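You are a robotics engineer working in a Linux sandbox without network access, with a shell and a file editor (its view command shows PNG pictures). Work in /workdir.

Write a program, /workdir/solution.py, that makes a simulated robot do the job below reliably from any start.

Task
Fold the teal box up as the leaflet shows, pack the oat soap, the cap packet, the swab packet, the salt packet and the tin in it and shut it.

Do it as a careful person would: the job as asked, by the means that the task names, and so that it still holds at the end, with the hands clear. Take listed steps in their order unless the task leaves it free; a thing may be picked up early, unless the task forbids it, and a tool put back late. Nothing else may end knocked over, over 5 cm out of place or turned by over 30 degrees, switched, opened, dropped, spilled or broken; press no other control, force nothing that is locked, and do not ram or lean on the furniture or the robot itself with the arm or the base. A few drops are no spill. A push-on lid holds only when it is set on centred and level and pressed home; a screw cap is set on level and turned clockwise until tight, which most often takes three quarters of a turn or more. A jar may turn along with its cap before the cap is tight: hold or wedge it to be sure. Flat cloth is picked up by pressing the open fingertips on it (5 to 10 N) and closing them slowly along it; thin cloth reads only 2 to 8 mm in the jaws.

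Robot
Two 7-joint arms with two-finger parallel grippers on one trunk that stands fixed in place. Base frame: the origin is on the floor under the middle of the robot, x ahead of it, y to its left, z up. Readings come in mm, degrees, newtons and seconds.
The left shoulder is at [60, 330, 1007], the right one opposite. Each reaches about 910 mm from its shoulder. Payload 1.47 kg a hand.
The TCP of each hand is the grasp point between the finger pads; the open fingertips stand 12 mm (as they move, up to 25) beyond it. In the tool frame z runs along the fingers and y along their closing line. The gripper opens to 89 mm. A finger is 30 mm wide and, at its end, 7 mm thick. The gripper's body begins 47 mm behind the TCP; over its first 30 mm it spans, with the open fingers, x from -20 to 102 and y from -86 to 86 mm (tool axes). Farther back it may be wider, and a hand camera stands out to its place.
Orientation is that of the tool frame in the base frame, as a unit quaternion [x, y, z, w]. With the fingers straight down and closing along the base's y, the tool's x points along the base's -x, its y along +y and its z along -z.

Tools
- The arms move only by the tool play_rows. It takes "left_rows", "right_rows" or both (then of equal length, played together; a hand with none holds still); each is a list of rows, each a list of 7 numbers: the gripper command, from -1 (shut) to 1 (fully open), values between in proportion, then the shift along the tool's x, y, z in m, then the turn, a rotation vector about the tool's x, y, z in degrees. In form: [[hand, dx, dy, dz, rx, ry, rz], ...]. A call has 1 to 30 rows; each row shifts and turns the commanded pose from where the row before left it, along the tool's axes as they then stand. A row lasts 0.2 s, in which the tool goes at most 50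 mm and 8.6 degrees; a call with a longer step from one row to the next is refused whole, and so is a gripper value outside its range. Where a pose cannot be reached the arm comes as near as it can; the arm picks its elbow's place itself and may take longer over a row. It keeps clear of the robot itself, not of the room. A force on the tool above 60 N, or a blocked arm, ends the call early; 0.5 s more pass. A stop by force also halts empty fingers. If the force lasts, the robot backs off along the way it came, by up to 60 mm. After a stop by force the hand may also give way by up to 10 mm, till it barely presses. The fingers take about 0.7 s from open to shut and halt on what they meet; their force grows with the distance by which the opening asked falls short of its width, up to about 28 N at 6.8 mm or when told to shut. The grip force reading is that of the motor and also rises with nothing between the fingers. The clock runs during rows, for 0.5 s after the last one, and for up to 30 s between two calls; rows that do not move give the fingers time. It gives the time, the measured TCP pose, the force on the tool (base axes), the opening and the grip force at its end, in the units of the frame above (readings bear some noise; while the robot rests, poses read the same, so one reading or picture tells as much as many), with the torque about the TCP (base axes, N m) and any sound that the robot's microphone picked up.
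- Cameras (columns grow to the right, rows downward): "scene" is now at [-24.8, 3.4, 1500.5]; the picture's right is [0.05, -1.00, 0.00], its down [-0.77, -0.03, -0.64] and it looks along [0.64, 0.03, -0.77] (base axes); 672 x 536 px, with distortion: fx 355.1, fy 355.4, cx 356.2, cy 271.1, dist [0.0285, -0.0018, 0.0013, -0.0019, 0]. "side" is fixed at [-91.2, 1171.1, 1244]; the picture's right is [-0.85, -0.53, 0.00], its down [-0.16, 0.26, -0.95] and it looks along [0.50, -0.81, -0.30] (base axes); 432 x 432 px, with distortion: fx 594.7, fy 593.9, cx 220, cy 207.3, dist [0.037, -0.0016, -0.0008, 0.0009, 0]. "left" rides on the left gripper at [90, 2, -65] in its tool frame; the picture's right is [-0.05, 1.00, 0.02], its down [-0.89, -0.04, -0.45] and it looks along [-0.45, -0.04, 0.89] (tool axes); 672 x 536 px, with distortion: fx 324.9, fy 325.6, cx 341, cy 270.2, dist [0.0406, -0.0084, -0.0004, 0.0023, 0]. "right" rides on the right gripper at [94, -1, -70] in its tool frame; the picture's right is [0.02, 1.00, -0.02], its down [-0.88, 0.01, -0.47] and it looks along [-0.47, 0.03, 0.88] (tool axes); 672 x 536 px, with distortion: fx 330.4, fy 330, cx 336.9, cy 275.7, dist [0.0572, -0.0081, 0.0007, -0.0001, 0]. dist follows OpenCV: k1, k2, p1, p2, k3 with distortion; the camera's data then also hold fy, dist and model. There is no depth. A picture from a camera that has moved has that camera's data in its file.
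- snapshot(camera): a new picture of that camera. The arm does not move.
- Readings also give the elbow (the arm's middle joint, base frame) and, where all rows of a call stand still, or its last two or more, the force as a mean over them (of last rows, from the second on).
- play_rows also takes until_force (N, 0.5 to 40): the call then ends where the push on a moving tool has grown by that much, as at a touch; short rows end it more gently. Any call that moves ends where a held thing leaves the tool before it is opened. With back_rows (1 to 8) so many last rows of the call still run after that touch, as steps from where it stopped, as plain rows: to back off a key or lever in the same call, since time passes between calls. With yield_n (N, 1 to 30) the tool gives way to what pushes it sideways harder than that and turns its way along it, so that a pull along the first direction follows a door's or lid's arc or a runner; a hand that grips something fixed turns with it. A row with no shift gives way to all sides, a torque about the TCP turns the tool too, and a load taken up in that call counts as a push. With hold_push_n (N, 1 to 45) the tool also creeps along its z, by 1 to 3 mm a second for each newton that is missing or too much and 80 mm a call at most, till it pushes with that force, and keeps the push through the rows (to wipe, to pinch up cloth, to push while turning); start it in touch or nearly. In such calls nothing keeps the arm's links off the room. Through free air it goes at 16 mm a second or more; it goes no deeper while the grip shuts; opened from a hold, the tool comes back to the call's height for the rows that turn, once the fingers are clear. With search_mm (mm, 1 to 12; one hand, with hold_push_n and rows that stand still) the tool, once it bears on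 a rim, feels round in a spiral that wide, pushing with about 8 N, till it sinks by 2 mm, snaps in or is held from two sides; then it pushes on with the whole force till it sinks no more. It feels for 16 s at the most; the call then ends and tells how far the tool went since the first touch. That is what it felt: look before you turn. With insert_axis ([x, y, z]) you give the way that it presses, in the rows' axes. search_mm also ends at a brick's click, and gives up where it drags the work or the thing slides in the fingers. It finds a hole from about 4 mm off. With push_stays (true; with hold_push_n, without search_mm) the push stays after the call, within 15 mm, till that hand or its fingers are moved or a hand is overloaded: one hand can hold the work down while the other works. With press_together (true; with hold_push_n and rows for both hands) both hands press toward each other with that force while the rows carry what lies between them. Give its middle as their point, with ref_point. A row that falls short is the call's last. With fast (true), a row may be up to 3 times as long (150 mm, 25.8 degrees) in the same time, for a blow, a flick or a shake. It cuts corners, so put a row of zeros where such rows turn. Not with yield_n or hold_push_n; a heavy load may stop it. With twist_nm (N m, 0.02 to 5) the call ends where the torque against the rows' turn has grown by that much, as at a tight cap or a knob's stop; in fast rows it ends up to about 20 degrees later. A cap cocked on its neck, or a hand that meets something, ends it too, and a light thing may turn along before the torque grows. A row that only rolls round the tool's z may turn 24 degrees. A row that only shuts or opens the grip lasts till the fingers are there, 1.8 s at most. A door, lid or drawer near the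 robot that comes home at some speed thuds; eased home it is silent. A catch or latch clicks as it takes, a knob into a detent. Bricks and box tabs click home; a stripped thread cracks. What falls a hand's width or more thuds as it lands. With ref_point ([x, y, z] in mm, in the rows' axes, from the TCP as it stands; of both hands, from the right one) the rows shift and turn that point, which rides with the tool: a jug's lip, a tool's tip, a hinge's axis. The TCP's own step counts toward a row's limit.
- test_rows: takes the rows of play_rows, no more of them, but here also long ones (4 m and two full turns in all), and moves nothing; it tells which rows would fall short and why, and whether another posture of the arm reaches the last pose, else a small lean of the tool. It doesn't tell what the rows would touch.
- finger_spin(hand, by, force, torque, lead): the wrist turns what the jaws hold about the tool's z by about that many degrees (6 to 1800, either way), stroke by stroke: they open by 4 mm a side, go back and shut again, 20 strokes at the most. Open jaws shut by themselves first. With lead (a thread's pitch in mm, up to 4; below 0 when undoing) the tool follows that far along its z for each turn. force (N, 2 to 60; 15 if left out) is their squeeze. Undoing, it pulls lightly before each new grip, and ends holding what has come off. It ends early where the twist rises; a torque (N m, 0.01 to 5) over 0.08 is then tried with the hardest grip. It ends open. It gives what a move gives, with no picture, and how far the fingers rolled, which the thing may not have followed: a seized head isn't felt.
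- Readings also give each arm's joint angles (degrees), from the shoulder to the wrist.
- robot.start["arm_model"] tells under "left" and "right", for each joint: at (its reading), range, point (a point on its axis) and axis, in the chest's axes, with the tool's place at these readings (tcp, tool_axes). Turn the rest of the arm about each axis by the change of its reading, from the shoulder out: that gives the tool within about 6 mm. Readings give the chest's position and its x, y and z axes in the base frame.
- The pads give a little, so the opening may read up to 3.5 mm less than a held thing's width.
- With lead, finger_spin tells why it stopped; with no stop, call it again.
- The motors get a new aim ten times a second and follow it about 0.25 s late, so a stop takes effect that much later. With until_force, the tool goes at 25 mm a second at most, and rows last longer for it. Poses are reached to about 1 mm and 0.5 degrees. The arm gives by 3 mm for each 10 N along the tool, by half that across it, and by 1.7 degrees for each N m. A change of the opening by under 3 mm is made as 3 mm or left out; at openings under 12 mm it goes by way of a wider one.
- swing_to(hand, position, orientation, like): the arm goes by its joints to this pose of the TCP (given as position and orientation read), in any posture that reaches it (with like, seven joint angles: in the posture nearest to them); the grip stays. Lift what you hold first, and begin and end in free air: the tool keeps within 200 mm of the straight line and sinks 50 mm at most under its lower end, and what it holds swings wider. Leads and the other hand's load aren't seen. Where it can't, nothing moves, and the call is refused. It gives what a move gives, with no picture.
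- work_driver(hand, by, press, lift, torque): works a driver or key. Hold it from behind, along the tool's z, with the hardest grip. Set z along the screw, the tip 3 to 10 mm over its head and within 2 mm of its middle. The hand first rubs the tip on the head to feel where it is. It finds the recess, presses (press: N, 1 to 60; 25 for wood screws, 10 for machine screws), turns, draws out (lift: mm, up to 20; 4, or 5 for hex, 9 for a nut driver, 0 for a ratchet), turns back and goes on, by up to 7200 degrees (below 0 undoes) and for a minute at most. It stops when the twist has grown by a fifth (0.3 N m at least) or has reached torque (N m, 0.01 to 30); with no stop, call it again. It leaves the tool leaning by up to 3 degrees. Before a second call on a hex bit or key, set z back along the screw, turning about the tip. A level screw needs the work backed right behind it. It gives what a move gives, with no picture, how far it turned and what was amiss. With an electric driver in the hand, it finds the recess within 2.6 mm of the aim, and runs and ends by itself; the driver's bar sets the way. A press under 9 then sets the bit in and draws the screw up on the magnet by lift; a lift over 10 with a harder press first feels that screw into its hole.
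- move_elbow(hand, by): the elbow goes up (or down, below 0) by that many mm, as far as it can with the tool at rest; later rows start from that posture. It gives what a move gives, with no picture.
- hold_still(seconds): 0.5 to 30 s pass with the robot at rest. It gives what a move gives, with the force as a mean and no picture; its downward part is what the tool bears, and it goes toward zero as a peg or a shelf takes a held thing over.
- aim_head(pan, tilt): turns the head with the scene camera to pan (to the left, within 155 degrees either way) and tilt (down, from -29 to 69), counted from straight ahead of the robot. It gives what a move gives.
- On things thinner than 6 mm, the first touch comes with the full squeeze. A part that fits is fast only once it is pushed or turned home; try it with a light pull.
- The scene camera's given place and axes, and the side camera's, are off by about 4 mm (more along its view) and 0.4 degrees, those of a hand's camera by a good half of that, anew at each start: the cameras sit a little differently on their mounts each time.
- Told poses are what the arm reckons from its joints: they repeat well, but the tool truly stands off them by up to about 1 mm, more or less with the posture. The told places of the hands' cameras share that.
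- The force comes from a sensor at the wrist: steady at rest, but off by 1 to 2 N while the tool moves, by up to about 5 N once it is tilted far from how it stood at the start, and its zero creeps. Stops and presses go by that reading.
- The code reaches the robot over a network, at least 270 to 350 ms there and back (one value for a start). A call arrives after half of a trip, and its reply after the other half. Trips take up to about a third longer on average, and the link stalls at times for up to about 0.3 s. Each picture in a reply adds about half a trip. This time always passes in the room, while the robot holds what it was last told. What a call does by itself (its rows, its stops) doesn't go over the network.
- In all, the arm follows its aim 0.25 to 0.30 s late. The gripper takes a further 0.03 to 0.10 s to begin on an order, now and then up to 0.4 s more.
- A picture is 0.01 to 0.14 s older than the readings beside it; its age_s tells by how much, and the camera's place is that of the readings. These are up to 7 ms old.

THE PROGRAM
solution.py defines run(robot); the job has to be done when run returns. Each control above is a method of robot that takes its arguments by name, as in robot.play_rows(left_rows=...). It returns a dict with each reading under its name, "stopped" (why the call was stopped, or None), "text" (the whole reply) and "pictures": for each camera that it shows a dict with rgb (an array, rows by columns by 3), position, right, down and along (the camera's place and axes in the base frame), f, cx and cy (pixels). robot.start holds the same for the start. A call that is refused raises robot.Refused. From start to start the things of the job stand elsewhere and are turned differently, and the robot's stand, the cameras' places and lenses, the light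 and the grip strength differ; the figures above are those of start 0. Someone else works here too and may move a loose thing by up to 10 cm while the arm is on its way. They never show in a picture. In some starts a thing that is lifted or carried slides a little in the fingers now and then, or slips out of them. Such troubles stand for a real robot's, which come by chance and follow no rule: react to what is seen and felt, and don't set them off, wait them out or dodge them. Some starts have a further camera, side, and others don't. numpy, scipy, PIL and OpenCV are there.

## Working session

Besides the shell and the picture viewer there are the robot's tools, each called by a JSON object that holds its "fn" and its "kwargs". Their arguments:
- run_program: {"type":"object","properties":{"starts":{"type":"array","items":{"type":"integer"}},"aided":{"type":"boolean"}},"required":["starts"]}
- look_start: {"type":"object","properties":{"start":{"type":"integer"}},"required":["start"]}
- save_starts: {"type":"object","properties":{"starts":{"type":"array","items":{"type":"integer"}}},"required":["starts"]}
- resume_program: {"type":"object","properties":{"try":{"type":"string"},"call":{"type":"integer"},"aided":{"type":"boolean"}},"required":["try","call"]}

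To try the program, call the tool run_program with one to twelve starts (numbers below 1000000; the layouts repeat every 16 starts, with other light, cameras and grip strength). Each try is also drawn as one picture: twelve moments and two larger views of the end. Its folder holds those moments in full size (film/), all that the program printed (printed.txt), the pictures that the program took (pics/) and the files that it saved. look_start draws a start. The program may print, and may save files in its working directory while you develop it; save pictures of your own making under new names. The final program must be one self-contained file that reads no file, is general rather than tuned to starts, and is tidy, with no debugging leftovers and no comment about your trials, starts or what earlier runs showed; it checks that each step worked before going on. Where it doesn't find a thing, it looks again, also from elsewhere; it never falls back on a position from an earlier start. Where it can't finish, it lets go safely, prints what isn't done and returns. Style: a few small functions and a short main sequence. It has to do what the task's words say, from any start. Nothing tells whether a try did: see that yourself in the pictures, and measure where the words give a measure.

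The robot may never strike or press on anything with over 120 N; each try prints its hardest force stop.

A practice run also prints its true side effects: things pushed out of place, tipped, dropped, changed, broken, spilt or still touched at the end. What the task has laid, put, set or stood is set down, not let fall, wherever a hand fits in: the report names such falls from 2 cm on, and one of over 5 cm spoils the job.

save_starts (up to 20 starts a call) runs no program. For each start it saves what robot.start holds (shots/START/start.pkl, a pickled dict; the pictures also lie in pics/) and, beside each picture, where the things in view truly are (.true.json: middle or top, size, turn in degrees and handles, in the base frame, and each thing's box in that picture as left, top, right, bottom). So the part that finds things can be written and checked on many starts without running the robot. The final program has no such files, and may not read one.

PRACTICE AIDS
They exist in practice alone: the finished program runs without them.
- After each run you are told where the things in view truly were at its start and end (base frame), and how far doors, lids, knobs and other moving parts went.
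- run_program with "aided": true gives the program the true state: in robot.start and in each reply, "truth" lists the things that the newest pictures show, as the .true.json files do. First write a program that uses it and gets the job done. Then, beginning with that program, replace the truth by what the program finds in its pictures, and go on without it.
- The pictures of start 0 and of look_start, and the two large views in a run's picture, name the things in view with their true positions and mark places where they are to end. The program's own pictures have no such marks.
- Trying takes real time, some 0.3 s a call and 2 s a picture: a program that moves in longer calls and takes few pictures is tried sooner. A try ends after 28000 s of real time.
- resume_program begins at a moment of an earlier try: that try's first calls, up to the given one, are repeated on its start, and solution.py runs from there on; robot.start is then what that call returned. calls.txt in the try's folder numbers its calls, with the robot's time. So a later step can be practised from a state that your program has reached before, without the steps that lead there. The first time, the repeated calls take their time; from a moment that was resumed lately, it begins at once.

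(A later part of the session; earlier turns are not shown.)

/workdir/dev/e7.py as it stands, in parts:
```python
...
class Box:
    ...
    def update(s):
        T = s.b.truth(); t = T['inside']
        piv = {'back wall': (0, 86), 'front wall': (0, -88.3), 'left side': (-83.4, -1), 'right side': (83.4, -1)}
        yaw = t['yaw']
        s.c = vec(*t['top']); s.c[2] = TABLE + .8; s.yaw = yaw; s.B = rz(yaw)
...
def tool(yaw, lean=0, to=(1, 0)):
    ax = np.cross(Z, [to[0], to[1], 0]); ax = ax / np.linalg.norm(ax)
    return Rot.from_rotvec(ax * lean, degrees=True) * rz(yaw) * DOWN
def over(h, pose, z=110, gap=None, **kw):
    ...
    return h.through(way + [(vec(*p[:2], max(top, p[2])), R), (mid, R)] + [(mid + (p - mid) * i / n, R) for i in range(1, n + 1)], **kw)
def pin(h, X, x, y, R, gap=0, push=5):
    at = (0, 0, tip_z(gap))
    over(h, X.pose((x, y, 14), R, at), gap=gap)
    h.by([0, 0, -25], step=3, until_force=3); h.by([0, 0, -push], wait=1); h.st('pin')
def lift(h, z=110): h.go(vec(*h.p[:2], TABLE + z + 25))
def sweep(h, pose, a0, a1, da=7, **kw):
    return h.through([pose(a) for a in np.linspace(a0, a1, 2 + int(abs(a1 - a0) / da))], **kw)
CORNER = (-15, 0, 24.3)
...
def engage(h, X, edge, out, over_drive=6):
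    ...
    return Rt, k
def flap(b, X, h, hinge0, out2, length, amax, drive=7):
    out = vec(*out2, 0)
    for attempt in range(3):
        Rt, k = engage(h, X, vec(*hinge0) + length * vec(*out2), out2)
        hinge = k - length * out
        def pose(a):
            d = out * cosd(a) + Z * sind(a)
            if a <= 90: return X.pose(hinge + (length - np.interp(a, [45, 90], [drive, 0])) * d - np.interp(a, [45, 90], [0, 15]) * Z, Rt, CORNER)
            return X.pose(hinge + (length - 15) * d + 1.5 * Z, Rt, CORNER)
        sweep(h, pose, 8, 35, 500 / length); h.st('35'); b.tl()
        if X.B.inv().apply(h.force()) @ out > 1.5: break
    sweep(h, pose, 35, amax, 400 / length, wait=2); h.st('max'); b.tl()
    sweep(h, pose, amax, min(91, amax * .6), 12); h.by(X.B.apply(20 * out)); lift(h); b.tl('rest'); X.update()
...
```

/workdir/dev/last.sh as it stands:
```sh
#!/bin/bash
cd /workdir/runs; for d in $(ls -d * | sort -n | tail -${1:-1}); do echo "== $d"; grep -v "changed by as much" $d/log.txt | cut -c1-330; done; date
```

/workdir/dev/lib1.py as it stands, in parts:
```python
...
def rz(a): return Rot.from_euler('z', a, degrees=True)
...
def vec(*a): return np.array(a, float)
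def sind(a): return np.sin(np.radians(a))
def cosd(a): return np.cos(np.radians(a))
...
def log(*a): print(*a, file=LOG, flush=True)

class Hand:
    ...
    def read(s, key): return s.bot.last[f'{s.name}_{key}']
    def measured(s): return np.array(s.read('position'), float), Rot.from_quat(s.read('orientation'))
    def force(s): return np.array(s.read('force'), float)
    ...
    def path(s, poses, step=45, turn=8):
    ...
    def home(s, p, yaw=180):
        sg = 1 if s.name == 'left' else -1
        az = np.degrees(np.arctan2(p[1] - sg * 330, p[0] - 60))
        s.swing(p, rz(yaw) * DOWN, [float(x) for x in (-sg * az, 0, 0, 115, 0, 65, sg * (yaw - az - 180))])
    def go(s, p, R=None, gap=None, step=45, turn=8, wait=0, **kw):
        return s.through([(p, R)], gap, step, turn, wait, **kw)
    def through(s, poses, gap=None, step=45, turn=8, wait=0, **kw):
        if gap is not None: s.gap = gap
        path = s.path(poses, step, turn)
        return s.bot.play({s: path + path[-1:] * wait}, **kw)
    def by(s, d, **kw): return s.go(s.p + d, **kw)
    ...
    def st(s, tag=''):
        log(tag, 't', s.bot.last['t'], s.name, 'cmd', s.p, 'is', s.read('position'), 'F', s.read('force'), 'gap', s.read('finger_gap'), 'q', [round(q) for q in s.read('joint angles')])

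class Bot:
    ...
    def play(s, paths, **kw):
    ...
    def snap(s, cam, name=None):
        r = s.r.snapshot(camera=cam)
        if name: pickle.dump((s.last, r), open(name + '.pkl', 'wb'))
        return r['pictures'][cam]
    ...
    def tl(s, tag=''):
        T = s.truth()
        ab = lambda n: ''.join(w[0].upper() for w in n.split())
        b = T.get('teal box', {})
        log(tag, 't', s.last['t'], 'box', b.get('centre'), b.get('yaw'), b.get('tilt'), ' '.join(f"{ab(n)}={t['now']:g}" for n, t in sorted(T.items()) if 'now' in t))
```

View /workdir/runs/022_start12/film.png

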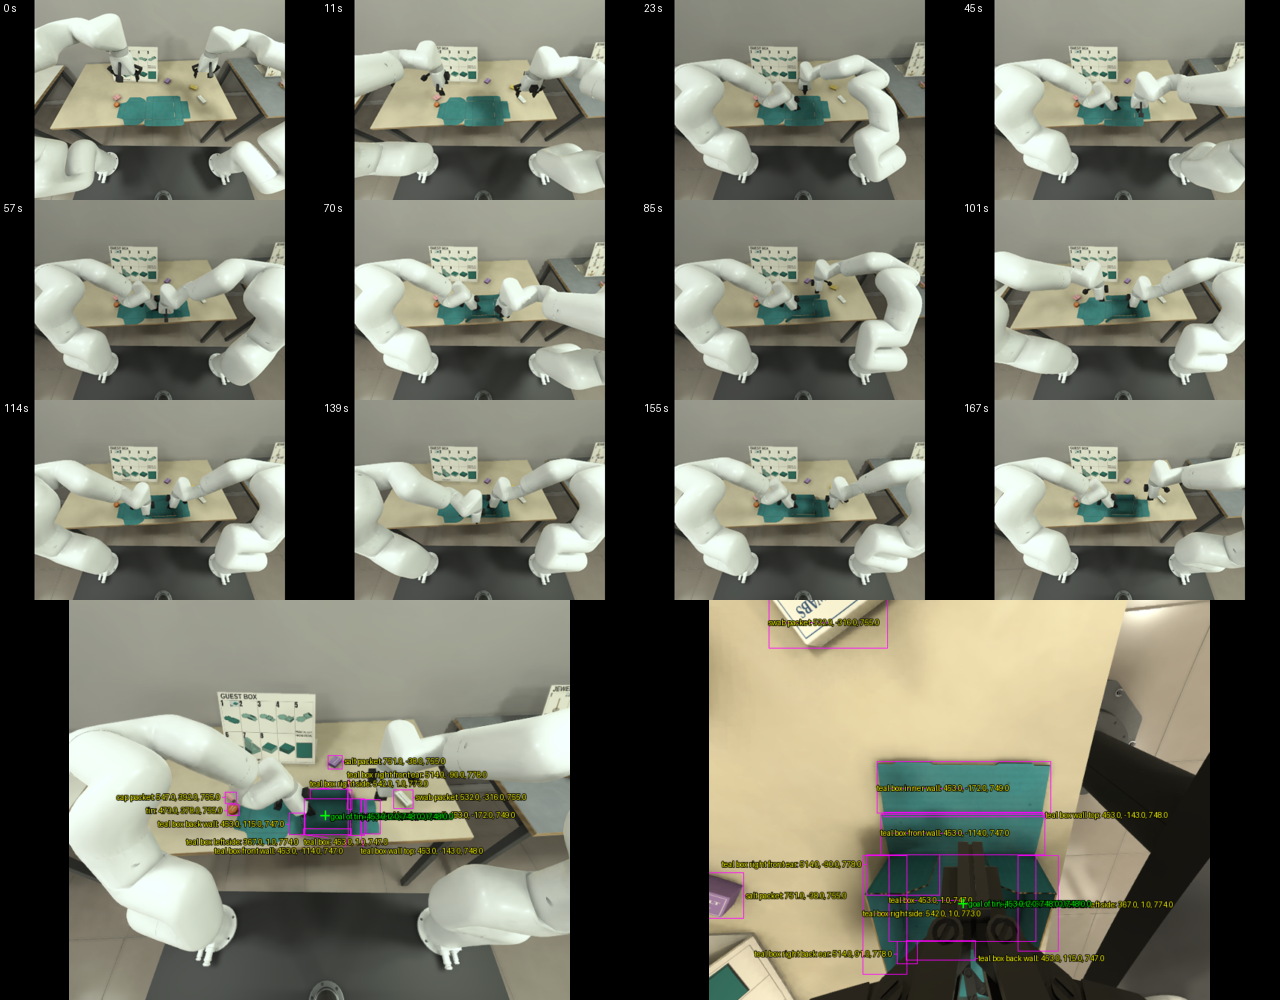

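```bash
cd /workdir && python3 - <<'E'
s=open('dev/e7.py').read()
a=s.index('def flap(')
head=s[:a]
body='''def flap(b, X, h, hinge0, out2, length, amax, drive=7, reps=1, hold=2):
    out = vec(*out2, 0)
    for attempt in range(3):
        Rt, k = engage(h, X, vec(*hinge0) + length * vec(*out2), out2)
        hinge = k - length * out
        def pose(a):
            d = out * cosd(a) + Z * sind(a)
            if a <= 90: return X.pose(hinge + (length - np.interp(a, [45, 90], [drive, 0])) * d - np.interp(a, [45, 90], [0, 15]) * Z, Rt, CORNER)
            return X.pose(hinge + (length - 15) * d + 1.5 * Z, Rt, CORNER)
        sweep(h, pose, 8, 80, 400 / length); h.st('80'); b.tl()
        if X.B.inv().apply(h.force()) @ out > 0.7: break
    for i in range(reps):
        sweep(h, pose, 85, amax, 400 / length, wait=hold); h.st('max'); b.tl()
        sweep(h, pose, amax, 68, 12); b.tl('back')
    h.by(X.B.apply(20 * out)); lift(h); b.tl('rest'); X.update()
def drag(b, X, c, yaw, yl=200, yr=-40):
    L, R = b.L, b.R
    over(L, X.pose((0, yl, 10), tool(270)), gap=0); over(R, X.pose((0, yr, 10), tool(90)), gap=0)
    poses = lambda z: {L: X.pose((0, yl, z), tool(270)), R: X.pose((0, yr, z), tool(90))}
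    b.play({h: h.path([q], 3) for h, q in poses(-3).items()}); L.st(); R.st()
    c0, y0 = X.c.copy(), X.yaw; c1 = vec(*c, X.c[2]); n = int(max(np.linalg.norm(c1 - c0) / 10, abs(yaw - y0) / 3)) + 1
    way = {L: [], R: []}
    for f in np.arange(1, n + 1) / n:
        X.c = c0 + (c1 - c0) * f; X.B = rz(y0 + (yaw - y0) * f)
        for h, q in poses(-3).items(): way[h].append(q)
    b.play(way); L.st(); R.st(); b.tl('dragged')
    b.play({h: h.path([q], 30) for h, q in poses(110).items()}); X.update(); b.tl()
def start(b, X):
    b.L.home([450, 250, 980], 270); b.R.home([400, -250, 980], 90)
    drag(b, X, (485, -10), 0)
def sides(b, X):
    L, R = b.L, b.R
    over(R, X.pose((150, -60, 110), tool(180)))
    pin(L, X, 0, 35, tool(270, 25, (0, 1)), 0, 8)
    flap(b, X, R, (83.4, -15), (1, 0), 53.1, 166, reps=3, hold=25)
    flap(b, X, R, (-83.4, -15), (-1, 0), 53.1, 166, reps=4, hold=0)
def ear(b, X, h, sx, sy, amax=160):
    hinge = vec(sx * 84, -85.8 if sy < 0 else 83.6, 24)
    Rt = tool(90 if sy < 0 else 270)
    def pose(a):
        d = vec(-sx * sind(a), sy * cosd(a), 0); n = vec(sx * cosd(a), sy * sind(a), 0)
        corner = vec(11 * np.clip(n[0] * 4, -1, 1), 14 * np.clip(n[1] * 4, -1, 1), 0)
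        return X.pose(hinge + 36 * d + corner, Rt)
    p, Rr = pose(0); over(h, (p + X.B.apply([sx * 40, 0, 0]), Rr), gap=0)
    sweep(h, pose, 0, amax, 12, step=12); b.tl()
    sweep(h, pose, amax, 60, 15); lift(h); b.tl('ear')
def ears(b, X):
    L, R = b.L, b.R
    for sx in (-1, 1): ear(b, X, R, sx, -1)
    lift(L); over(L, X.pose((0, 150, 110), tool(270)))
    pin(R, X, 0, -45, tool(90, 15, (0, -1)), 0, 7)
    for sx in (-1, 1): ear(b, X, L, sx, 1)
    for sx in (1, -1):
        over(L, X.pose((sx * 130, 20, 34), tool(270, 15, (0, 1))))
        L.through([X.pose((sx * 88, 20, 34), tool(270, 15, (0, 1)))], step=10); b.tl(); L.st()
        L.through([X.pose((sx * 120, 20, 34), tool(270, 15, (0, 1)))], step=10); lift(L); b.tl('raised')
    lift(R); X.update()
d = lambda a: vec(0, -cosd(a), sind(a))
def ftop(fw, fold): return vec(0, -88.3, 0) + 54 * d(fw) + 5 * d(fw + min(90, fold * .6))
def front0(b, X):
    L, R = b.L, b.R
    over(R, X.pose((0, -220, 110), tool(90)))
    pin(L, X, 0, 55, tool(270, 25, (0, 1)), 0, 8)
def front(b, X):
    L, R = b.L, b.R
    Rt, k = engage(R, X, (0, -197.5), (0, -1))
    def pose(fw, fold, lean, slip, off):
        Rl = tool(90, lean, (0, -1)); a = fw + fold
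        if a <= 180: return X.pose(ftop(fw, fold) + (50.5 + off) * d(a), Rl, (slip, 0, 24.3))
        return X.pose(ftop(fw, fold) + np.interp(a, [180, 270], [40, 45]) * d(a) + d(a - 90), Rl, (15, 0, 24.3))
    way = [(0, 0, 0, -15, -6), (8, 12, 30, -15, -4), (15, 25, 45, -14, -2), (25, 40, 45, -12, -1), (55, 40, 22, -9, -1), (87, 40, 0, -6, -1), (87, 70, 0, -6, -1), (87, 92, 0, -6, -1)]
    R.through([pose(*f) for a, c in zip(way[:3], way[1:4]) for f in np.linspace(a, c, 5)[1:]]); R.st(); b.tl('up'); b.snap('right')
    for a, c in zip(way[3:], way[4:]):
        R.through([pose(*f) for f in np.linspace(a, c, 7)]); R.st(str(c)); b.tl()
    b.snap('right')
TABLE = 746.2
def run(robot):
    b = Bot(robot); X = Box(b)
    for f in (start, sides, ears, front0, front):
        f(b, X); log('=== done', f.__name__, b.last['t'])
'''
open('dev/e8.py','w').write(head+body)
E
cat dev/lib1.py dev/e8.py > solution.py
```

```text
(no output)
```

{"fn": "run_program", "kwargs": {"starts": [12], "aided": true}}

```text
start 12: the program ran to its end; ended at 250 s after 91 calls; force stops 0; side effects: guest box is still touched; guest box inner is still touched; picture: runs/023_start12/film.png
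truly, at the start (base frame, mm): teal box middle [436.0, -2.0, 747.0], turned 2.0 degrees; oat soap middle [665.0, -271.0, 756.0], turned 60.0 degrees; teal box inside top [436.0, -1.0, 748.0], turned 2.0 degrees; cap packet middle [547.0, 392.0, 755.0], turned 48.0 degrees; swab packet middle [532.0, -316.0, 755.0], turned 29.0 degrees; salt packet middle [751.0, -38.0, 755.0], turned 144.0 degrees; tin middle [474.0, 375.0, 755.0], turned 161.0 degrees; teal box inner wall middle [440.0, -175.0, 747.0], turned to -0.0 degrees (shut 90.0, open 0.0); teal box right front ear middle [549.0, -113.0, 747.0], turned to -0.0 degrees (shut 90.0, open 0.0); teal box wall top middle [440.0, -146.0, 747.0], turned to -0.0 degrees (shut 90.0, open 0.0); teal box front wall middle [439.0, -116.0, 747.0], turned to -0.0 degrees (shut 90.0, open 0.0); teal box lid middle [430.0, 222.0, 747.0], turned to 0.0 degrees (shut 90.0, open 0.0); teal box back wall middle [433.0, 112.0, 747.0], turned to -0.0 degrees (shut 90.0, open 0.0); teal box left lid wing middle [328.0, 224.0, 747.0], turned to 0.0 degrees (shut 90.0, open 0.0); teal box right lid wing middle [531.0, 229.0, 747.0], turned to 0.0 degrees (shut 90.0, open 0.0); teal box right side middle [546.0, 1.0, 747.0], turned to -0.0 degrees (shut 90.0, open 0.0)
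truly, at the end (base frame, mm): teal box middle [476.0, -10.0, 747.0], turned 0.0 degrees; oat soap middle [665.0, -271.0, 756.0], turned 60.0 degrees; teal box inside top [476.0, -8.0, 748.0], turned 0.0 degrees; cap packet middle [547.0, 392.0, 755.0], turned 48.0 degrees; swab packet middle [532.0, -316.0, 755.0], turned 29.0 degrees; salt packet middle [751.0, -38.0, 755.0], turned 144.0 degrees; tin middle [474.0, 375.0, 755.0], turned 161.0 degrees; teal box inner wall middle [476.0, -46.0, 804.0], turned to 13.3 degrees (shut 90.0, open 0.0); teal box wall top middle [476.0, -75.0, 798.0], turned to 45.2 degrees (shut 90.0, open 0.0); teal box back wall middle [476.0, 105.0, 747.0], turned to 0.2 degrees (shut 90.0, open 0.0); teal box front wall middle [477.0, -87.0, 772.0], turned to 111.2 degrees (shut 90.0, open 0.0); teal box right back ear middle [566.0, 104.0, 773.0], turned to -2.4 degrees (shut 90.0, open 0.0); teal box right side middle [565.0, -9.0, 774.0], turned to 79.0 degrees (shut 90.0, open 0.0); teal box left back ear middle [366.0, 104.0, 747.0], turned to 1.1 degrees (shut 90.0, open 0.0); teal box left side middle [366.0, -10.0, 747.0], turned to 0.1 degrees (shut 90.0, open 0.0); teal box right front ear middle [575.0, -122.0, 772.0], turned to -20.7 degrees (shut 90.0, open 0.0)
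truly, parts that move: teal box inner wall turns from 90 (shut) to 0 (open) degrees: -0 at the start, -0 to 13.9 on the way, 13.3 at the end; teal box right front ear turns from 90 (shut) to 0 (open) degrees: -0 at the start, -72.4 to 1.1 on the way, -20.7 at the end; teal box wall top turns from 90 (shut) to 0 (open) degrees: -0 at the start, -0 to 45.2 on the way, 45.2 at the end; teal box front wall turns from 90 (shut) to 0 (open) degrees: -0 at the start, -0 to 111.2 on the way, 111.2 at the end; teal box lid turns from 90 (shut) to 0 (open) degrees: 0 at the start, 0 to 0 on the way, -0 at the end; teal box back wall turns from 90 (shut) to 0 (open) degrees: -0 at the start, -0 to 0.2 on the way, 0.2 at the end; teal box left lid wing turns from 90 (shut) to 0 (open) degrees: 0 at the start, 0 to 0.1 on the way, 0 at the end; teal box right lid wing turns from 90 (shut) to 0 (open) degrees: 0 at the start, 0 to 0.1 on the way, 0.1 at the end
```

```bash
cd /workdir && dev/last.sh
```

```text
== 023_start12
 t 22.0 left cmd [429.  198.9 768.3] is [428.6, 198.5, 771.8] F [-3.4, 1.3, 9.2] gap 0.0 q [3, 8, 16, 145, -5, 27, 115]
 t 22.0 right cmd [437.4 -41.  768.3] is [436.3, -40.5, 772.3] F [-2.8, -2.1, 8.5] gap 0.0 q [24, 20, 13, 127, -8, 33, 131]
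 t 23.9 left cmd [485.  190.  768.3] is [484.6, 189.6, 772.0] F [-4.1, 0.5, 10.1] gap 0.0 q [3, 16, 14, 133, -7, 31, 114]
 t 23.9 right cmd [485.  -50.  768.3] is [484.1, -47.7, 772.4] F [-3.6, 1.4, 9.4] gap 0.0 q [22, 25, 11, 119, -8, 36, 129]
dragged t 23.9 box [482.0, -9.0, 747.0] 0.0 0 BW=-0 FW=0 LLW=0.1 LS=0 L=0 RFE=0 RLW=0.1 RS=0 WT=0
 t 25.6 box [482.0, -9.0, 747.0] 0.0 0 BW=-0 FW=0 LLW=0.1 LS=0 L=0 RFE=0 RLW=0.1 RS=0 WT=0
=== done start 25.6
pin t 35.0 left cmd [481.7  37.2 768.2] is [482.5, 36.8, 775.7] F [-4.5, 2.7, 15.0] gap 0.0 q [5, 24, 26, 128, 34, 21, 87]
engaged [-0.4 -1.4 -0.5] [10.6  0.5  3.3] [14.4, 48.9, 19.1, 80.9, -19.1, 51.9, 39.2]
80 t 43.4 right cmd [588.7 -24.4 810. ] is [596.7, -25.8, 821.2] F [7.8, -2.8, 13.7] gap 0.0 q [13, 38, 21, 91, -17, 53, 40]
 t 43.4 box [478.0, -10.0, 747.0] -2.0 0 BW=0 FW=0 LBE=0 LS=0 L=-0 RBE=0.1 RFE=0 RS=67.6 WT=0
max t 52.5 right cmd [542.8 -24.4 781.6] is [542.4, -23.4, 784.1] F [0.9, 0.0, 6.5] gap 0.0 q [12, 35, 23, 103, -19, 45, 45]
 t 52.5 box [479.0, -10.0, 747.0] -2.0 0 BW=0 FW=-0 IW=0 LBE=0 LS=0 RBE=-71.5 RFE=-71.6 RS=161.1 WT=0
back t 55.4 box [479.0, -10.0, 747.0] -2.0 0 BW=0 FW=-0 LBE=0 LS=0 L=-0 RBE=-37.8 RFE=-37.8 RS=93.4 WT=0
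max t 64.6 right cmd [542.8 -24.4 781.6] is [542.8, -23.3, 784.4] F [0.2, -1.4, 6.4] gap 0.0 q [13, 35, 22, 103, -18, 45, 44]
 t 64.6 box [479.0, -10.0, 747.0] -2.0 0 BW=0 FW=-0 IW=-0 LBE=0 LS=0 RBE=-72.2 RFE=-72.2 RS=161.1 WT=0
back t 67.5 box [479.0, -11.0, 747.0] -2.0 0 BW=0 FW=-0 LBE=0 LS=0 L=-0 RBE=-40.5 RFE=-40.5 RS=96 WT=0
max t 76.7 right cmd [542.8 -24.4 781.6] is [543.5, -23.4, 784.3] F [-0.3, -1.2, 6.5] gap 0.0 q [14, 35, 21, 103, -18, 45, 44]
 t 76.7 box [480.0, -11.0, 747.0] -3.0 0 BW=0 FW=-0 IW=-0 LBE=0 LS=0 RBE=-72.5 RFE=-72.4 RS=161.2 WT=0
back t 79.8 box [480.0, -11.0, 747.0] -3.0 0 BW=0 FW=-0 LBE=0 LS=0 L=-0 RBE=-41.1 RFE=-41 RS=96.4 WT=0
rest t 82.2 box [480.0, -11.0, 747.0] -3.0 0 BW=0 FW=-0 LBE=0 LS=0 L=-0 RBE=-41.1 RFE=-41 RS=96.4 WT=0
engaged [ 1.2  2.4 -1. ] [-14.5  -1.8  17.3] [7.7, 15.9, 39.9, 139.2, -19.7, 30.5, -114.1]
80 t 99.3 right cmd [373.5 -16.  809.5] is [373.1, -15.3, 808.3] F [-0.1, -0.3, 0.2] gap 0.0 q [4, 14, 41, 133, -15, 38, -121]
 t 99.3 box [485.0, -10.0, 747.0] -1.0 0 BW=0 FW=0 LBE=0 LFE=0 LS=0 L=-0 RBE=-41.1 RFE=-41 RS=96.2
engaged [ 3.1  3.4 -1.3] [-10.1  -2.   17.3] [7.0, 16.2, 40.5, 139.1, -20.7, 30.4, -113.1]
80 t 108.2 right cmd [375.5 -15.1 809.3] is [374.3, -15.1, 807.6] F [0.0, -0.2, 0.1] gap 0.0 q [3, 14, 42, 133, -16, 38, -121]
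 t 108.2 box [486.0, -10.0, 747.0] -1.0 0 BW=0 FW=0 LBE=0 LFE=0 LS=0 L=-0 RBE=-41.1 RFE=-41 RS=96.2
engaged [ 3.4  2.8 -1.1] [-8.2 -1.1 13.9] [6.0, 16.4, 41.3, 139.1, -21.3, 30.4, -112.8]
80 t 117.1 right cmd [375.8 -15.7 809.5] is [374.2, -14.8, 807.5] F [0.0, -0.3, 0.3] gap 0.0 q [2, 15, 43, 132, -16, 38, -120]
 t 117.1 box [487.0, -9.0, 747.0] 0.0 0 BW=0 FW=0 LBE=0 LFE=0 LS=0.1 L=-0 RBE=-41.1 RFE=-40.9 RS=96.1
max t 120.4 right cmd [421.7 -18.1 781.1] is [420.6, -17.4, 779.6] F [-0.2, -0.2, 0.2] gap 0.0 q [4, 24, 37, 125, -24, 38, -120]
 t 120.4 box [487.0, -9.0, 747.0] 0.0 0 BW=0 FW=0 IW=0 LBE=0 LFE=0 LS=0.1 RBE=-41 RS=96.1 WT=0
back t 123.3 box [487.0, -9.0, 747.0] 0.0 0 BW=0 FW=0 LBE=0 LFE=0 LS=0.1 L=-0 RBE=-41 RFE=-40.9 RS=96.1
max t 126.6 right cmd [421.7 -18.1 781.1] is [420.3, -17.9, 779.5] F [0.0, 0.0, 0.2] gap 0.0 q [4, 24, 37, 126, -24, 38, -120]
 t 126.6 box [487.0, -9.0, 747.0] 0.0 0 BW=0 FW=0 IW=0 LBE=0 LFE=0 LS=0.1 RBE=-41 RS=96.1 WT=0
back t 129.5 box [487.0, -9.0, 747.0] 0.0 0 BW=0 FW=0 LBE=0 LFE=0 LS=0.1 L=-0 RBE=-41 RFE=-40.9 RS=96.1
max t 132.8 right cmd [421.7 -18.1 781.1] is [420.4, -17.0, 779.6] F [-0.1, 0.0, 0.2] gap 0.0 q [4, 24, 37, 125, -24, 38, -119]
 t 132.8 box [487.0, -9.0, 747.0] 0.0 0 BW=0 FW=0 IW=0 LBE=0 LFE=0 LS=0.1 RBE=-41 RS=96.1 WT=0
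back t 135.7 box [487.0, -9.0, 747.0] 0.0 0 BW=0 FW=0 LBE=0 LFE=0 LS=0.1 L=-0 RBE=-41 RFE=-40.9 RS=96.1
max t 138.9 right cmd [421.7 -18.1 781.1] is [420.3, -17.2, 779.7] F [0.0, 0.0, 0.2] gap 0.0 q [3, 24, 38, 126, -24, 38, -119]
 t 138.9 box [487.0, -10.0, 747.0] 0.0 0 BW=0 FW=0 IW=0 LBE=0 LFE=0 LS=0.1 RBE=-41 RS=96.1 WT=0
back t 141.8 box [487.0, -10.0, 747.0] 0.0 0 BW=0 FW=0 LBE=0 LFE=0 LS=0.1 L=-0 RBE=-41 RFE=-40.9 RS=96.1
rest t 144.2 box [487.0, -10.0, 747.0] 0.0 0 BW=0 FW=0 LBE=0 LFE=0 LS=0.1 L=-0 RBE=-41 RFE=-40.9 RS=96.1
=== done sides 144.2
 t 158.4 box [487.0, -10.0, 747.0] 0.0 0 BW=0 FW=0 IW=-0 LBE=0 LFE=0 LS=0.1 RBE=-41 RS=96.1 WT=0
ear t 162.2 box [487.0, -10.0, 747.0] 0.0 0 BW=0 FW=0 IW=-0 LBE=0 LFE=0 LS=0.1 RBE=-41 RS=96.1 WT=0
 t 169.9 box [482.0, -8.0, 747.0] -3.0 0 BW=0 FW=-0 IW=1.1 LBE=1.3 LS=0.1 RBE=-40.7 RFE=-10.5 RS=136.3 WT=0.5
ear t 173.8 box [480.0, -11.0, 747.0] -5.0 0 BW=0 FW=-0 IW=1.1 LBE=1.3 LS=0.1 RBE=-40.6 RFE=-2.1 RS=96.6 WT=0.5
pin t 182.9 right cmd [486.1 -59.  767.7] is [486.9, -58.5, 774.3] F [-3.1, -0.9, 13.2] gap 0.0 q [-98, -38, 123, 122, 66, 49, 72]
 t 190.4 box [480.0, -10.0, 747.0] -5.0 0 BW=0 FW=0 IW=1.1 LBE=1.2 LFE=0.1 LS=0.1 RFE=-2.1 RS=96.6 WT=0.5
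ear t 195.0 box [480.0, -10.0, 747.0] -5.0 0 BW=0 FW=0 IW=1.1 LBE=1.2 LFE=0.1 LS=0.1 RFE=-2.1 RS=96.6 WT=0.5
 t 202.5 box [476.0, -13.0, 747.0] -1.0 0 BW=0 FW=0.7 IW=1.1 LFE=1.2 LS=0.1 RBE=-5.3 RFE=-10.4 RS=130.2 WT=0.5
ear t 207.4 box [474.0, -11.0, 747.0] 1.0 0 BW=-0 FW=0.7 IW=1.1 LFE=1.1 LS=0.1 RBE=-2.2 RFE=-10.4 RS=96.8 WT=0.5
 t 211.8 box [474.0, -11.0, 747.0] 1.0 0 BW=0 FW=0.6 IW=1.1 LFE=1.1 LS=0.1 RBE=-2.2 RFE=-10.4 RS=96.8 WT=0.5
 t 211.8 left cmd [575.   18.3 804.5] is [574.3, 18.2, 805.1] F [0.4, 0.3, 0.0] gap 0.0 q [8, 34, 22, 104, 2, 38, 114]
raised t 214.7 box [474.0, -11.0, 747.0] 1.0 0 BW=0 FW=0.6 IW=1.1 LFE=1.1 LS=0.1 RBE=-2.2 RFE=-10.4 RS=96.8 WT=0.5
 t 219.7 box [474.0, -11.0, 747.0] 1.0 0 BW=0 FW=0.6 IW=1.1 LBE=1.1 LFE=1.1 LS=0.1 RFE=-10.4 RS=96.8 WT=0.5
 t 219.7 left cmd [399.   18.3 804.5] is [398.1, 18.2, 804.6] F [0.4, 0.0, -0.1] gap 0.0 q [10, 11, 30, 139, 17, 23, 114]
raised t 222.7 box [474.0, -11.0, 747.0] 1.0 0 BW=0 FW=0.6 IW=1.1 LBE=1.1 LFE=1.1 LS=0.1 RFE=-10.4 RS=96.8 WT=0.5
=== done ears 224.1
pin t 231.7 left cmd [471.6  55.  767.9] is [472.0, 54.7, 775.4] F [-4.9, 3.0, 16.0] gap 0.0 q [2, 22, 28, 132, 37, 21, 84]
=== done front0 231.7
engaged [ 0.8 -1.3 -1.3] [ -1.5 -14.3   8.7] [-98.3, -32.9, 115.2, 134.7, 47.2, 40.3, 72.0]
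 t 240.1 right cmd [ 473.  -197.1  827.2] is [472.0, -196.2, 828.0] F [0.8, -0.4, -0.7] gap 0.0 q [-129, -18, 127, 135, 71, 66, 38]
up t 240.1 box [476.0, -9.0, 747.0] 0.0 0 BW=0 FW=38.2 IW=8.5 LBE=1.1 LS=0.1 RBE=-2.2 RFE=-14.6 RS=93.2 WT=9.2
(55, 40, 22, -9, -1) t 243.0 right cmd [ 473.  -143.4  864.6] is [471.6, -143.1, 866.2] F [0.3, -0.6, -0.1] gap 0.0 q [-105, -4, 122, 135, 38, 42, 79]
 t 243.0 box [476.0, -9.0, 747.0] 0.0 0 BW=0 FW=70.1 IW=7.5 LBE=1.1 LS=0.1 RBE=-2.3 RFE=-20.6 RS=89.4 WT=8.2
(87, 40, 0, -6, -1) t 245.3 right cmd [473.  -75.5 869.4] is [471.7, -75.2, 870.4] F [-0.1, -0.6, 0.1] gap 0.0 q [-96, -16, 126, 122, 16, 49, 110]
 t 245.3 box [476.0, -9.0, 747.0] 0.0 0 BW=0 FW=102.7 IW=8 LBE=1.1 LS=0.1 RBE=-2.4 RFE=-21.3 RS=81.1 WT=8.6
(87, 70, 0, -6, -1) t 247.6 right cmd [473.  -58.4 848.5] is [471.4, -57.7, 850.2] F [0.1, -0.1, 1.8] gap 0.0 q [-97, -20, 128, 121, 21, 48, 108]
 t 247.6 box [476.0, -9.0, 747.0] 0.0 0 BW=0.1 FW=108.5 IW=13.9 LBE=1.1 LS=0.1 RBE=-2.4 RFE=-21.1 RS=80.3 WT=22.8
(87, 92, 0, -6, -1) t 249.8 right cmd [473.  -53.7 829.2] is [472.2, -53.0, 830.8] F [0.6, 0.9, 2.0] gap 0.0 q [-100, -23, 132, 121, 24, 45, 107]
 t 249.8 box [476.0, -10.0, 747.0] 0.0 0 BW=0.2 FW=111.2 IW=13.3 LBE=1.1 LS=0.1 RBE=-2.4 RFE=-20.7 RS=79.1 WT=45
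=== done front 249.8
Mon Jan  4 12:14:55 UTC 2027
```

```bash
cd /workdir
python3 - <<'E'
s=open('dev/e8.py').read()
head=s[:s.index('def pin(')]
drag=s[s.index('def drag('):s.index('def sides(')]
body='''def give(h, F):
    u = h.p - [60, 330 if h.name == 'left' else -330, 0]; u[2] = 0; R = np.linalg.norm(u); u /= R
    A = np.array([u, np.cross(Z, u), Z])
    return A.T @ np.array([[.55, 0, .00048 * R], [0, .00165 * R, 0], [.00048 * R, 0, .00113 * R]]) @ A @ F
def pin(h, X, x, y, R, force=25):
    over(h, X.pose((x, y, 1), R), gap=0)
    for i in range(2): h.by(-give(h, force * Z - h.force()), step=4, wait=1); h.st('pin')
def lift(h, z=110): h.go(vec(*h.p[:2], TABLE + z + 25))
def unpin(h): h.by(give(h, h.force() * 1.3), step=6); lift(h)
def arc(pose, a0, a1, da=7): return [pose(a) for a in np.linspace(a0, a1, 2 + int(abs(a1 - a0) / da))]
def sweep(h, pose, a0, a1, da=7, **kw): return h.through(arc(pose, a0, a1, da), **kw)
CORNER = (-15, 0, 24.3)
def where(h, X, at=CORNER):
    p, R = h.measured(); return X.B.inv().apply(p + R.apply(at) - X.c)
def engage(h, X, edge, out, push=11):
    out = vec(*out, 0); edge = vec(*edge, 0)
    Rt = tool(180 + np.degrees(np.arctan2(out[1], out[0])), .5, -out[:2])
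    p, Rr = X.pose(edge + 6 * out - 2 * Z, Rt, CORNER)
    over(h, (p, Rr), gap=0)
    want = X.B.apply(push * out + 4 * Z)
    for i in range(7):
        h.by(-give(h, want - h.force()), step=3, wait=1)
        k = where(h, X); F = X.B.inv().apply(h.force()); log('  engage', k - edge, F)
        if F @ out - max(F[2], 0) > push - 6.5: break
    return Rt, k
def flap(b, X, h, hinge0, out2, length, amax):
    out = vec(*out2, 0); d = lambda a: out * cosd(a) + Z * sind(a)
    Rt, k = engage(h, X, vec(*hinge0) + length * vec(*out2), out2)
    hinge = k - length * out
    def rub(a):
        p, R = X.pose(hinge + length * d(a), Rt, CORNER)
        return p - give(h, X.B.apply(9 * d(a) - 1.5 * d(a + 90))), R
    sweep(h, rub, 0, 70, 7, wait=3); h.st('70'); b.tl()
    hinge = vec(*hinge0, 0)
    def pose(a):
        if a <= 90: return X.pose(hinge + length * d(a) - 14 * Z, Rt, CORNER)
        return X.pose(hinge + (length - 14) * d(a) + 1.5 * Z, Rt, CORNER)
    h.through([X.pose(hinge + (length + 12) * d(a), Rt, CORNER) for a in (70, 50, 30, 8)], step=12); b.tl('let go')
    sweep(h, pose, 22, amax, 8, wait=22, step=12); h.st('max'); b.tl()
    sweep(h, pose, amax, 68, 12); lift(h); b.tl('rest'); X.update()
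'''+drag+'''def sides(b, X):
    L, R = b.L, b.R
    over(R, X.pose((150, -60, 110), tool(180)))
    pin(L, X, 0, 35, tool(270, 25, (0, 1))); b.tl(); X.update()
    for s in (1, -1): flap(b, X, R, (83.4 * s, -15), (s, 0), 53.1, 158)
def ear(b, X, h, sx, sy, amax=145):
    hinge = vec(sx * 84, -85.8 if sy < 0 else 83.6, 24)
    Rt = tool(90 if sy < 0 else 270)
    def pose(a):
        d = vec(-sx * sind(a), sy * cosd(a), 0); n = vec(sx * cosd(a), sy * sind(a), 0)
        corner = vec(11 * np.clip(n[0] * 4, -1, 1), 14 * np.clip(n[1] * 4, -1, 1), 0)
        return X.pose(hinge + 36 * d + corner, Rt)
    p, Rr = pose(0); over(h, (p + X.B.apply([sx * 35, 0, 0]), Rr), gap=0)
    sweep(h, pose, 0, amax, 12, step=12, wait=12); b.tl()
    sweep(h, pose, amax, 55, 15); lift(h); b.tl('ear')
def ears(b, X):
    L, R = b.L, b.R
    for sx in (-1, 1): ear(b, X, R, sx, -1)
    unpin(L); over(L, X.pose((0, 150, 110), tool(270)))
    pin(R, X, 0, -45, tool(90, 15, (0, -1)))
    for sx in (-1, 1): ear(b, X, L, sx, 1)
    for sx in (1, -1):
        over(L, X.pose((sx * 130, 40, 30), tool(270, 15, (0, 1))))
        L.through([X.pose((sx * 92, 40, 30), tool(270, 15, (0, 1)))], step=10); b.tl(); L.st()
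        L.through([X.pose((sx * 120, 40, 30), tool(270, 15, (0, 1)))], step=10); lift(L); b.tl('raised')
    unpin(R); X.update()
d = lambda a: vec(0, -cosd(a), sind(a))
def ftop(fw, fold): return vec(0, -88.3, 0) + 54 * d(fw) + 5 * d(fw + min(90, fold * .6))
def front0(b, X):
    L, R = b.L, b.R
    over(R, X.pose((0, -220, 110), tool(90)))
    pin(L, X, 0, 55, tool(270, 25, (0, 1))); X.update()
def front1(b, X):
    L, R = b.L, b.R
    Rt, k = engage(R, X, (0, -197.5), (0, -1))
    def pose(a, r, lean): return X.pose(vec(0, -88.3, 0) + r * d(a), tool(90, lean, (0, -1)), CORNER)
    way = [(0, 103, 0), (14, 104, 30), (28, 104, 45), (45, 100, 40), (70, 97, 15), (88, 97, 0)]
    R.through([pose(*f) for a, c in zip(way, way[1:]) for f in np.linspace(a, c, 5)[1:]], wait=5); R.st(); b.tl('up'); b.snap('right')
    R.through([pose(70, 97, 0), pose(50, 110, 0), pose(40, 130, 0)], step=15); lift(R, 130); b.tl('rest')
def front2(b, X):
    L, R = b.L, b.R
    def pose(fw, fold):
        a = fw + fold
        if a <= 90: return X.pose(ftop(fw, fold) + 50.5 * d(a) - 10 * Z, tool(180), (0, -11.5 * -1, 24.3))
        return X.pose(ftop(fw, fold) + np.interp(a, [170, 190], [41, 35]) * d(a), tool(180), (0, np.interp(a, [90, 120, 170, 190], [11.5, 6.5, 6.5, -6.5]), 24.3))
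    over(R, pose(25, 0), z=130)
    way = [(25, 0), (60, 0), (88, 0), (103, 20), (106, 55), (98, 85), (92, 120), (90, 155)]
    for a, c in zip(way, way[1:]):
        R.through([pose(*f) for f in np.linspace(a, c, 7)]); R.st(str(c)); b.tl()
    R.by(0 * Z, wait=15); b.tl('held'); b.snap('right')
    R.through([pose(90, 120), pose(90, 80)], step=10); lift(R, 130); b.tl('rest'); b.snap('right')
TABLE = 746.2
def run(robot):
    b = Bot(robot); X = Box(b)
    for f in (start, sides, ears, front0, front1, front2):
        f(b, X); log('=== done', f.__name__, b.last['t'])
'''
open('dev/e9.py','w').write(head+body)
E
python3 -c "
from scipy.spatial.transform import Rotation as R
print((R.from_euler('z',180,degrees=True)*R.from_quat([0,1,0,0])).as_matrix().round(2))"
```

```text
[[ 1. -0.  0.]
 [-0. -1.  0.]
 [-0.  0. -1.]]
```

```bash
cd /workdir && sed -i 's/(0, -11.5 \* -1, 24.3)/(0, -10, 24.3)/; s/\[11.5, 6.5, 6.5, -6.5\]/[-10, -6.5, -6.5, 6.5]/' dev/e9.py && cat dev/lib1.py dev/e9.py > solution.py
```

```text
(no output)
```

{"fn": "run_program", "kwargs": {"starts": [12], "aided": true}}

```text
start 12: the program ran to its end; ended at 243 s after 90 calls; force stops 0; side effects: guest box is still touched; picture: runs/024_start12/film.png
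truly, at the start (base frame, mm): teal box middle [436.0, -2.0, 747.0], turned 2.0 degrees; oat soap middle [665.0, -271.0, 756.0], turned 60.0 degrees; teal box inside top [436.0, -1.0, 748.0], turned 2.0 degrees; cap packet middle [547.0, 392.0, 755.0], turned 48.0 degrees; swab packet middle [532.0, -316.0, 755.0], turned 29.0 degrees; salt packet middle [751.0, -38.0, 755.0], turned 144.0 degrees; tin middle [474.0, 375.0, 755.0], turned 161.0 degrees; teal box inner wall middle [440.0, -175.0, 747.0], turned to -0.0 degrees (shut 90.0, open 0.0); teal box right front ear middle [549.0, -113.0, 747.0], turned to -0.0 degrees (shut 90.0, open 0.0); teal box wall top middle [440.0, -146.0, 747.0], turned to -0.0 degrees (shut 90.0, open 0.0); teal box front wall middle [439.0, -116.0, 747.0], turned to -0.0 degrees (shut 90.0, open 0.0); teal box lid middle [430.0, 222.0, 747.0], turned to 0.0 degrees (shut 90.0, open 0.0); teal box back wall middle [433.0, 112.0, 747.0], turned to -0.0 degrees (shut 90.0, open 0.0); teal box left lid wing middle [328.0, 224.0, 747.0], turned to 0.0 degrees (shut 90.0, open 0.0); teal box right lid wing middle [531.0, 229.0, 747.0], turned to 0.0 degrees (shut 90.0, open 0.0); teal box right side middle [546.0, 1.0, 747.0], turned to -0.0 degrees (shut 90.0, open 0.0)
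truly, at the end (base frame, mm): teal box middle [489.0, -4.0, 747.0], turned 3.0 degrees; oat soap middle [665.0, -271.0, 756.0], turned 60.0 degrees; teal box inside top [489.0, -3.0, 748.0], turned 3.0 degrees; cap packet middle [547.0, 392.0, 755.0], turned 48.0 degrees; swab packet middle [532.0, -316.0, 755.0], turned 29.0 degrees; salt packet middle [751.0, -38.0, 755.0], turned 144.0 degrees; tin middle [474.0, 375.0, 755.0], turned 161.0 degrees; teal box back wall middle [483.0, 110.0, 747.0], turned to 0.0 degrees (shut 90.0, open 0.0); teal box left back ear middle [415.0, 81.0, 783.0], turned to 80.3 degrees (shut 90.0, open 0.0); teal box inner wall middle [494.0, -94.0, 832.0], turned to 1.5 degrees (shut 90.0, open 0.0); teal box wall top middle [494.0, -95.0, 803.0], turned to 6.3 degrees (shut 90.0, open 0.0); teal box left side middle [394.0, -10.0, 771.0], turned to 64.7 degrees (shut 90.0, open 0.0); teal box right back ear middle [593.0, 115.0, 747.0], turned to 1.2 degrees (shut 90.0, open 0.0); teal box front wall middle [494.0, -93.0, 774.0], turned to 85.6 degrees (shut 90.0, open 0.0); teal box right side middle [599.0, 2.0, 747.0], turned to 0.1 degrees (shut 90.0, open 0.0); teal box left front ear middle [425.0, -90.0, 783.0], turned to 95.5 degrees (shut 90.0, open 0.0)
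truly, parts that move: teal box inner wall turns from 90 (shut) to 0 (open) degrees: -0 at the start, -0 to 12.5 on the way, 1.5 at the end; teal box right front ear turns from 90 (shut) to 0 (open) degrees: -0 at the start, -0 to -0 on the way, 0 at the end; teal box wall top turns from 90 (shut) to 0 (open) degrees: -0 at the start, -0 to 14.1 on the way, 6.3 at the end; teal box front wall turns from 90 (shut) to 0 (open) degrees: -0 at the start, -0 to 145.9 on the way, 85.6 at the end; teal box lid turns from 90 (shut) to 0 (open) degrees: 0 at the start, 0 to 0 on the way, -0 at the end; teal box back wall turns from 90 (shut) to 0 (open) degrees: -0 at the start, -0 to -0 on the way, 0 at the end; teal box left lid wing turns from 90 (shut) to 0 (open) degrees: 0 at the start, 0 to 0.1 on the way, 0.1 at the end; teal box right lid wing turns from 90 (shut) to 0 (open) degrees: 0 at the start, 0 to 0.1 on the way, 0.1 at the end
```

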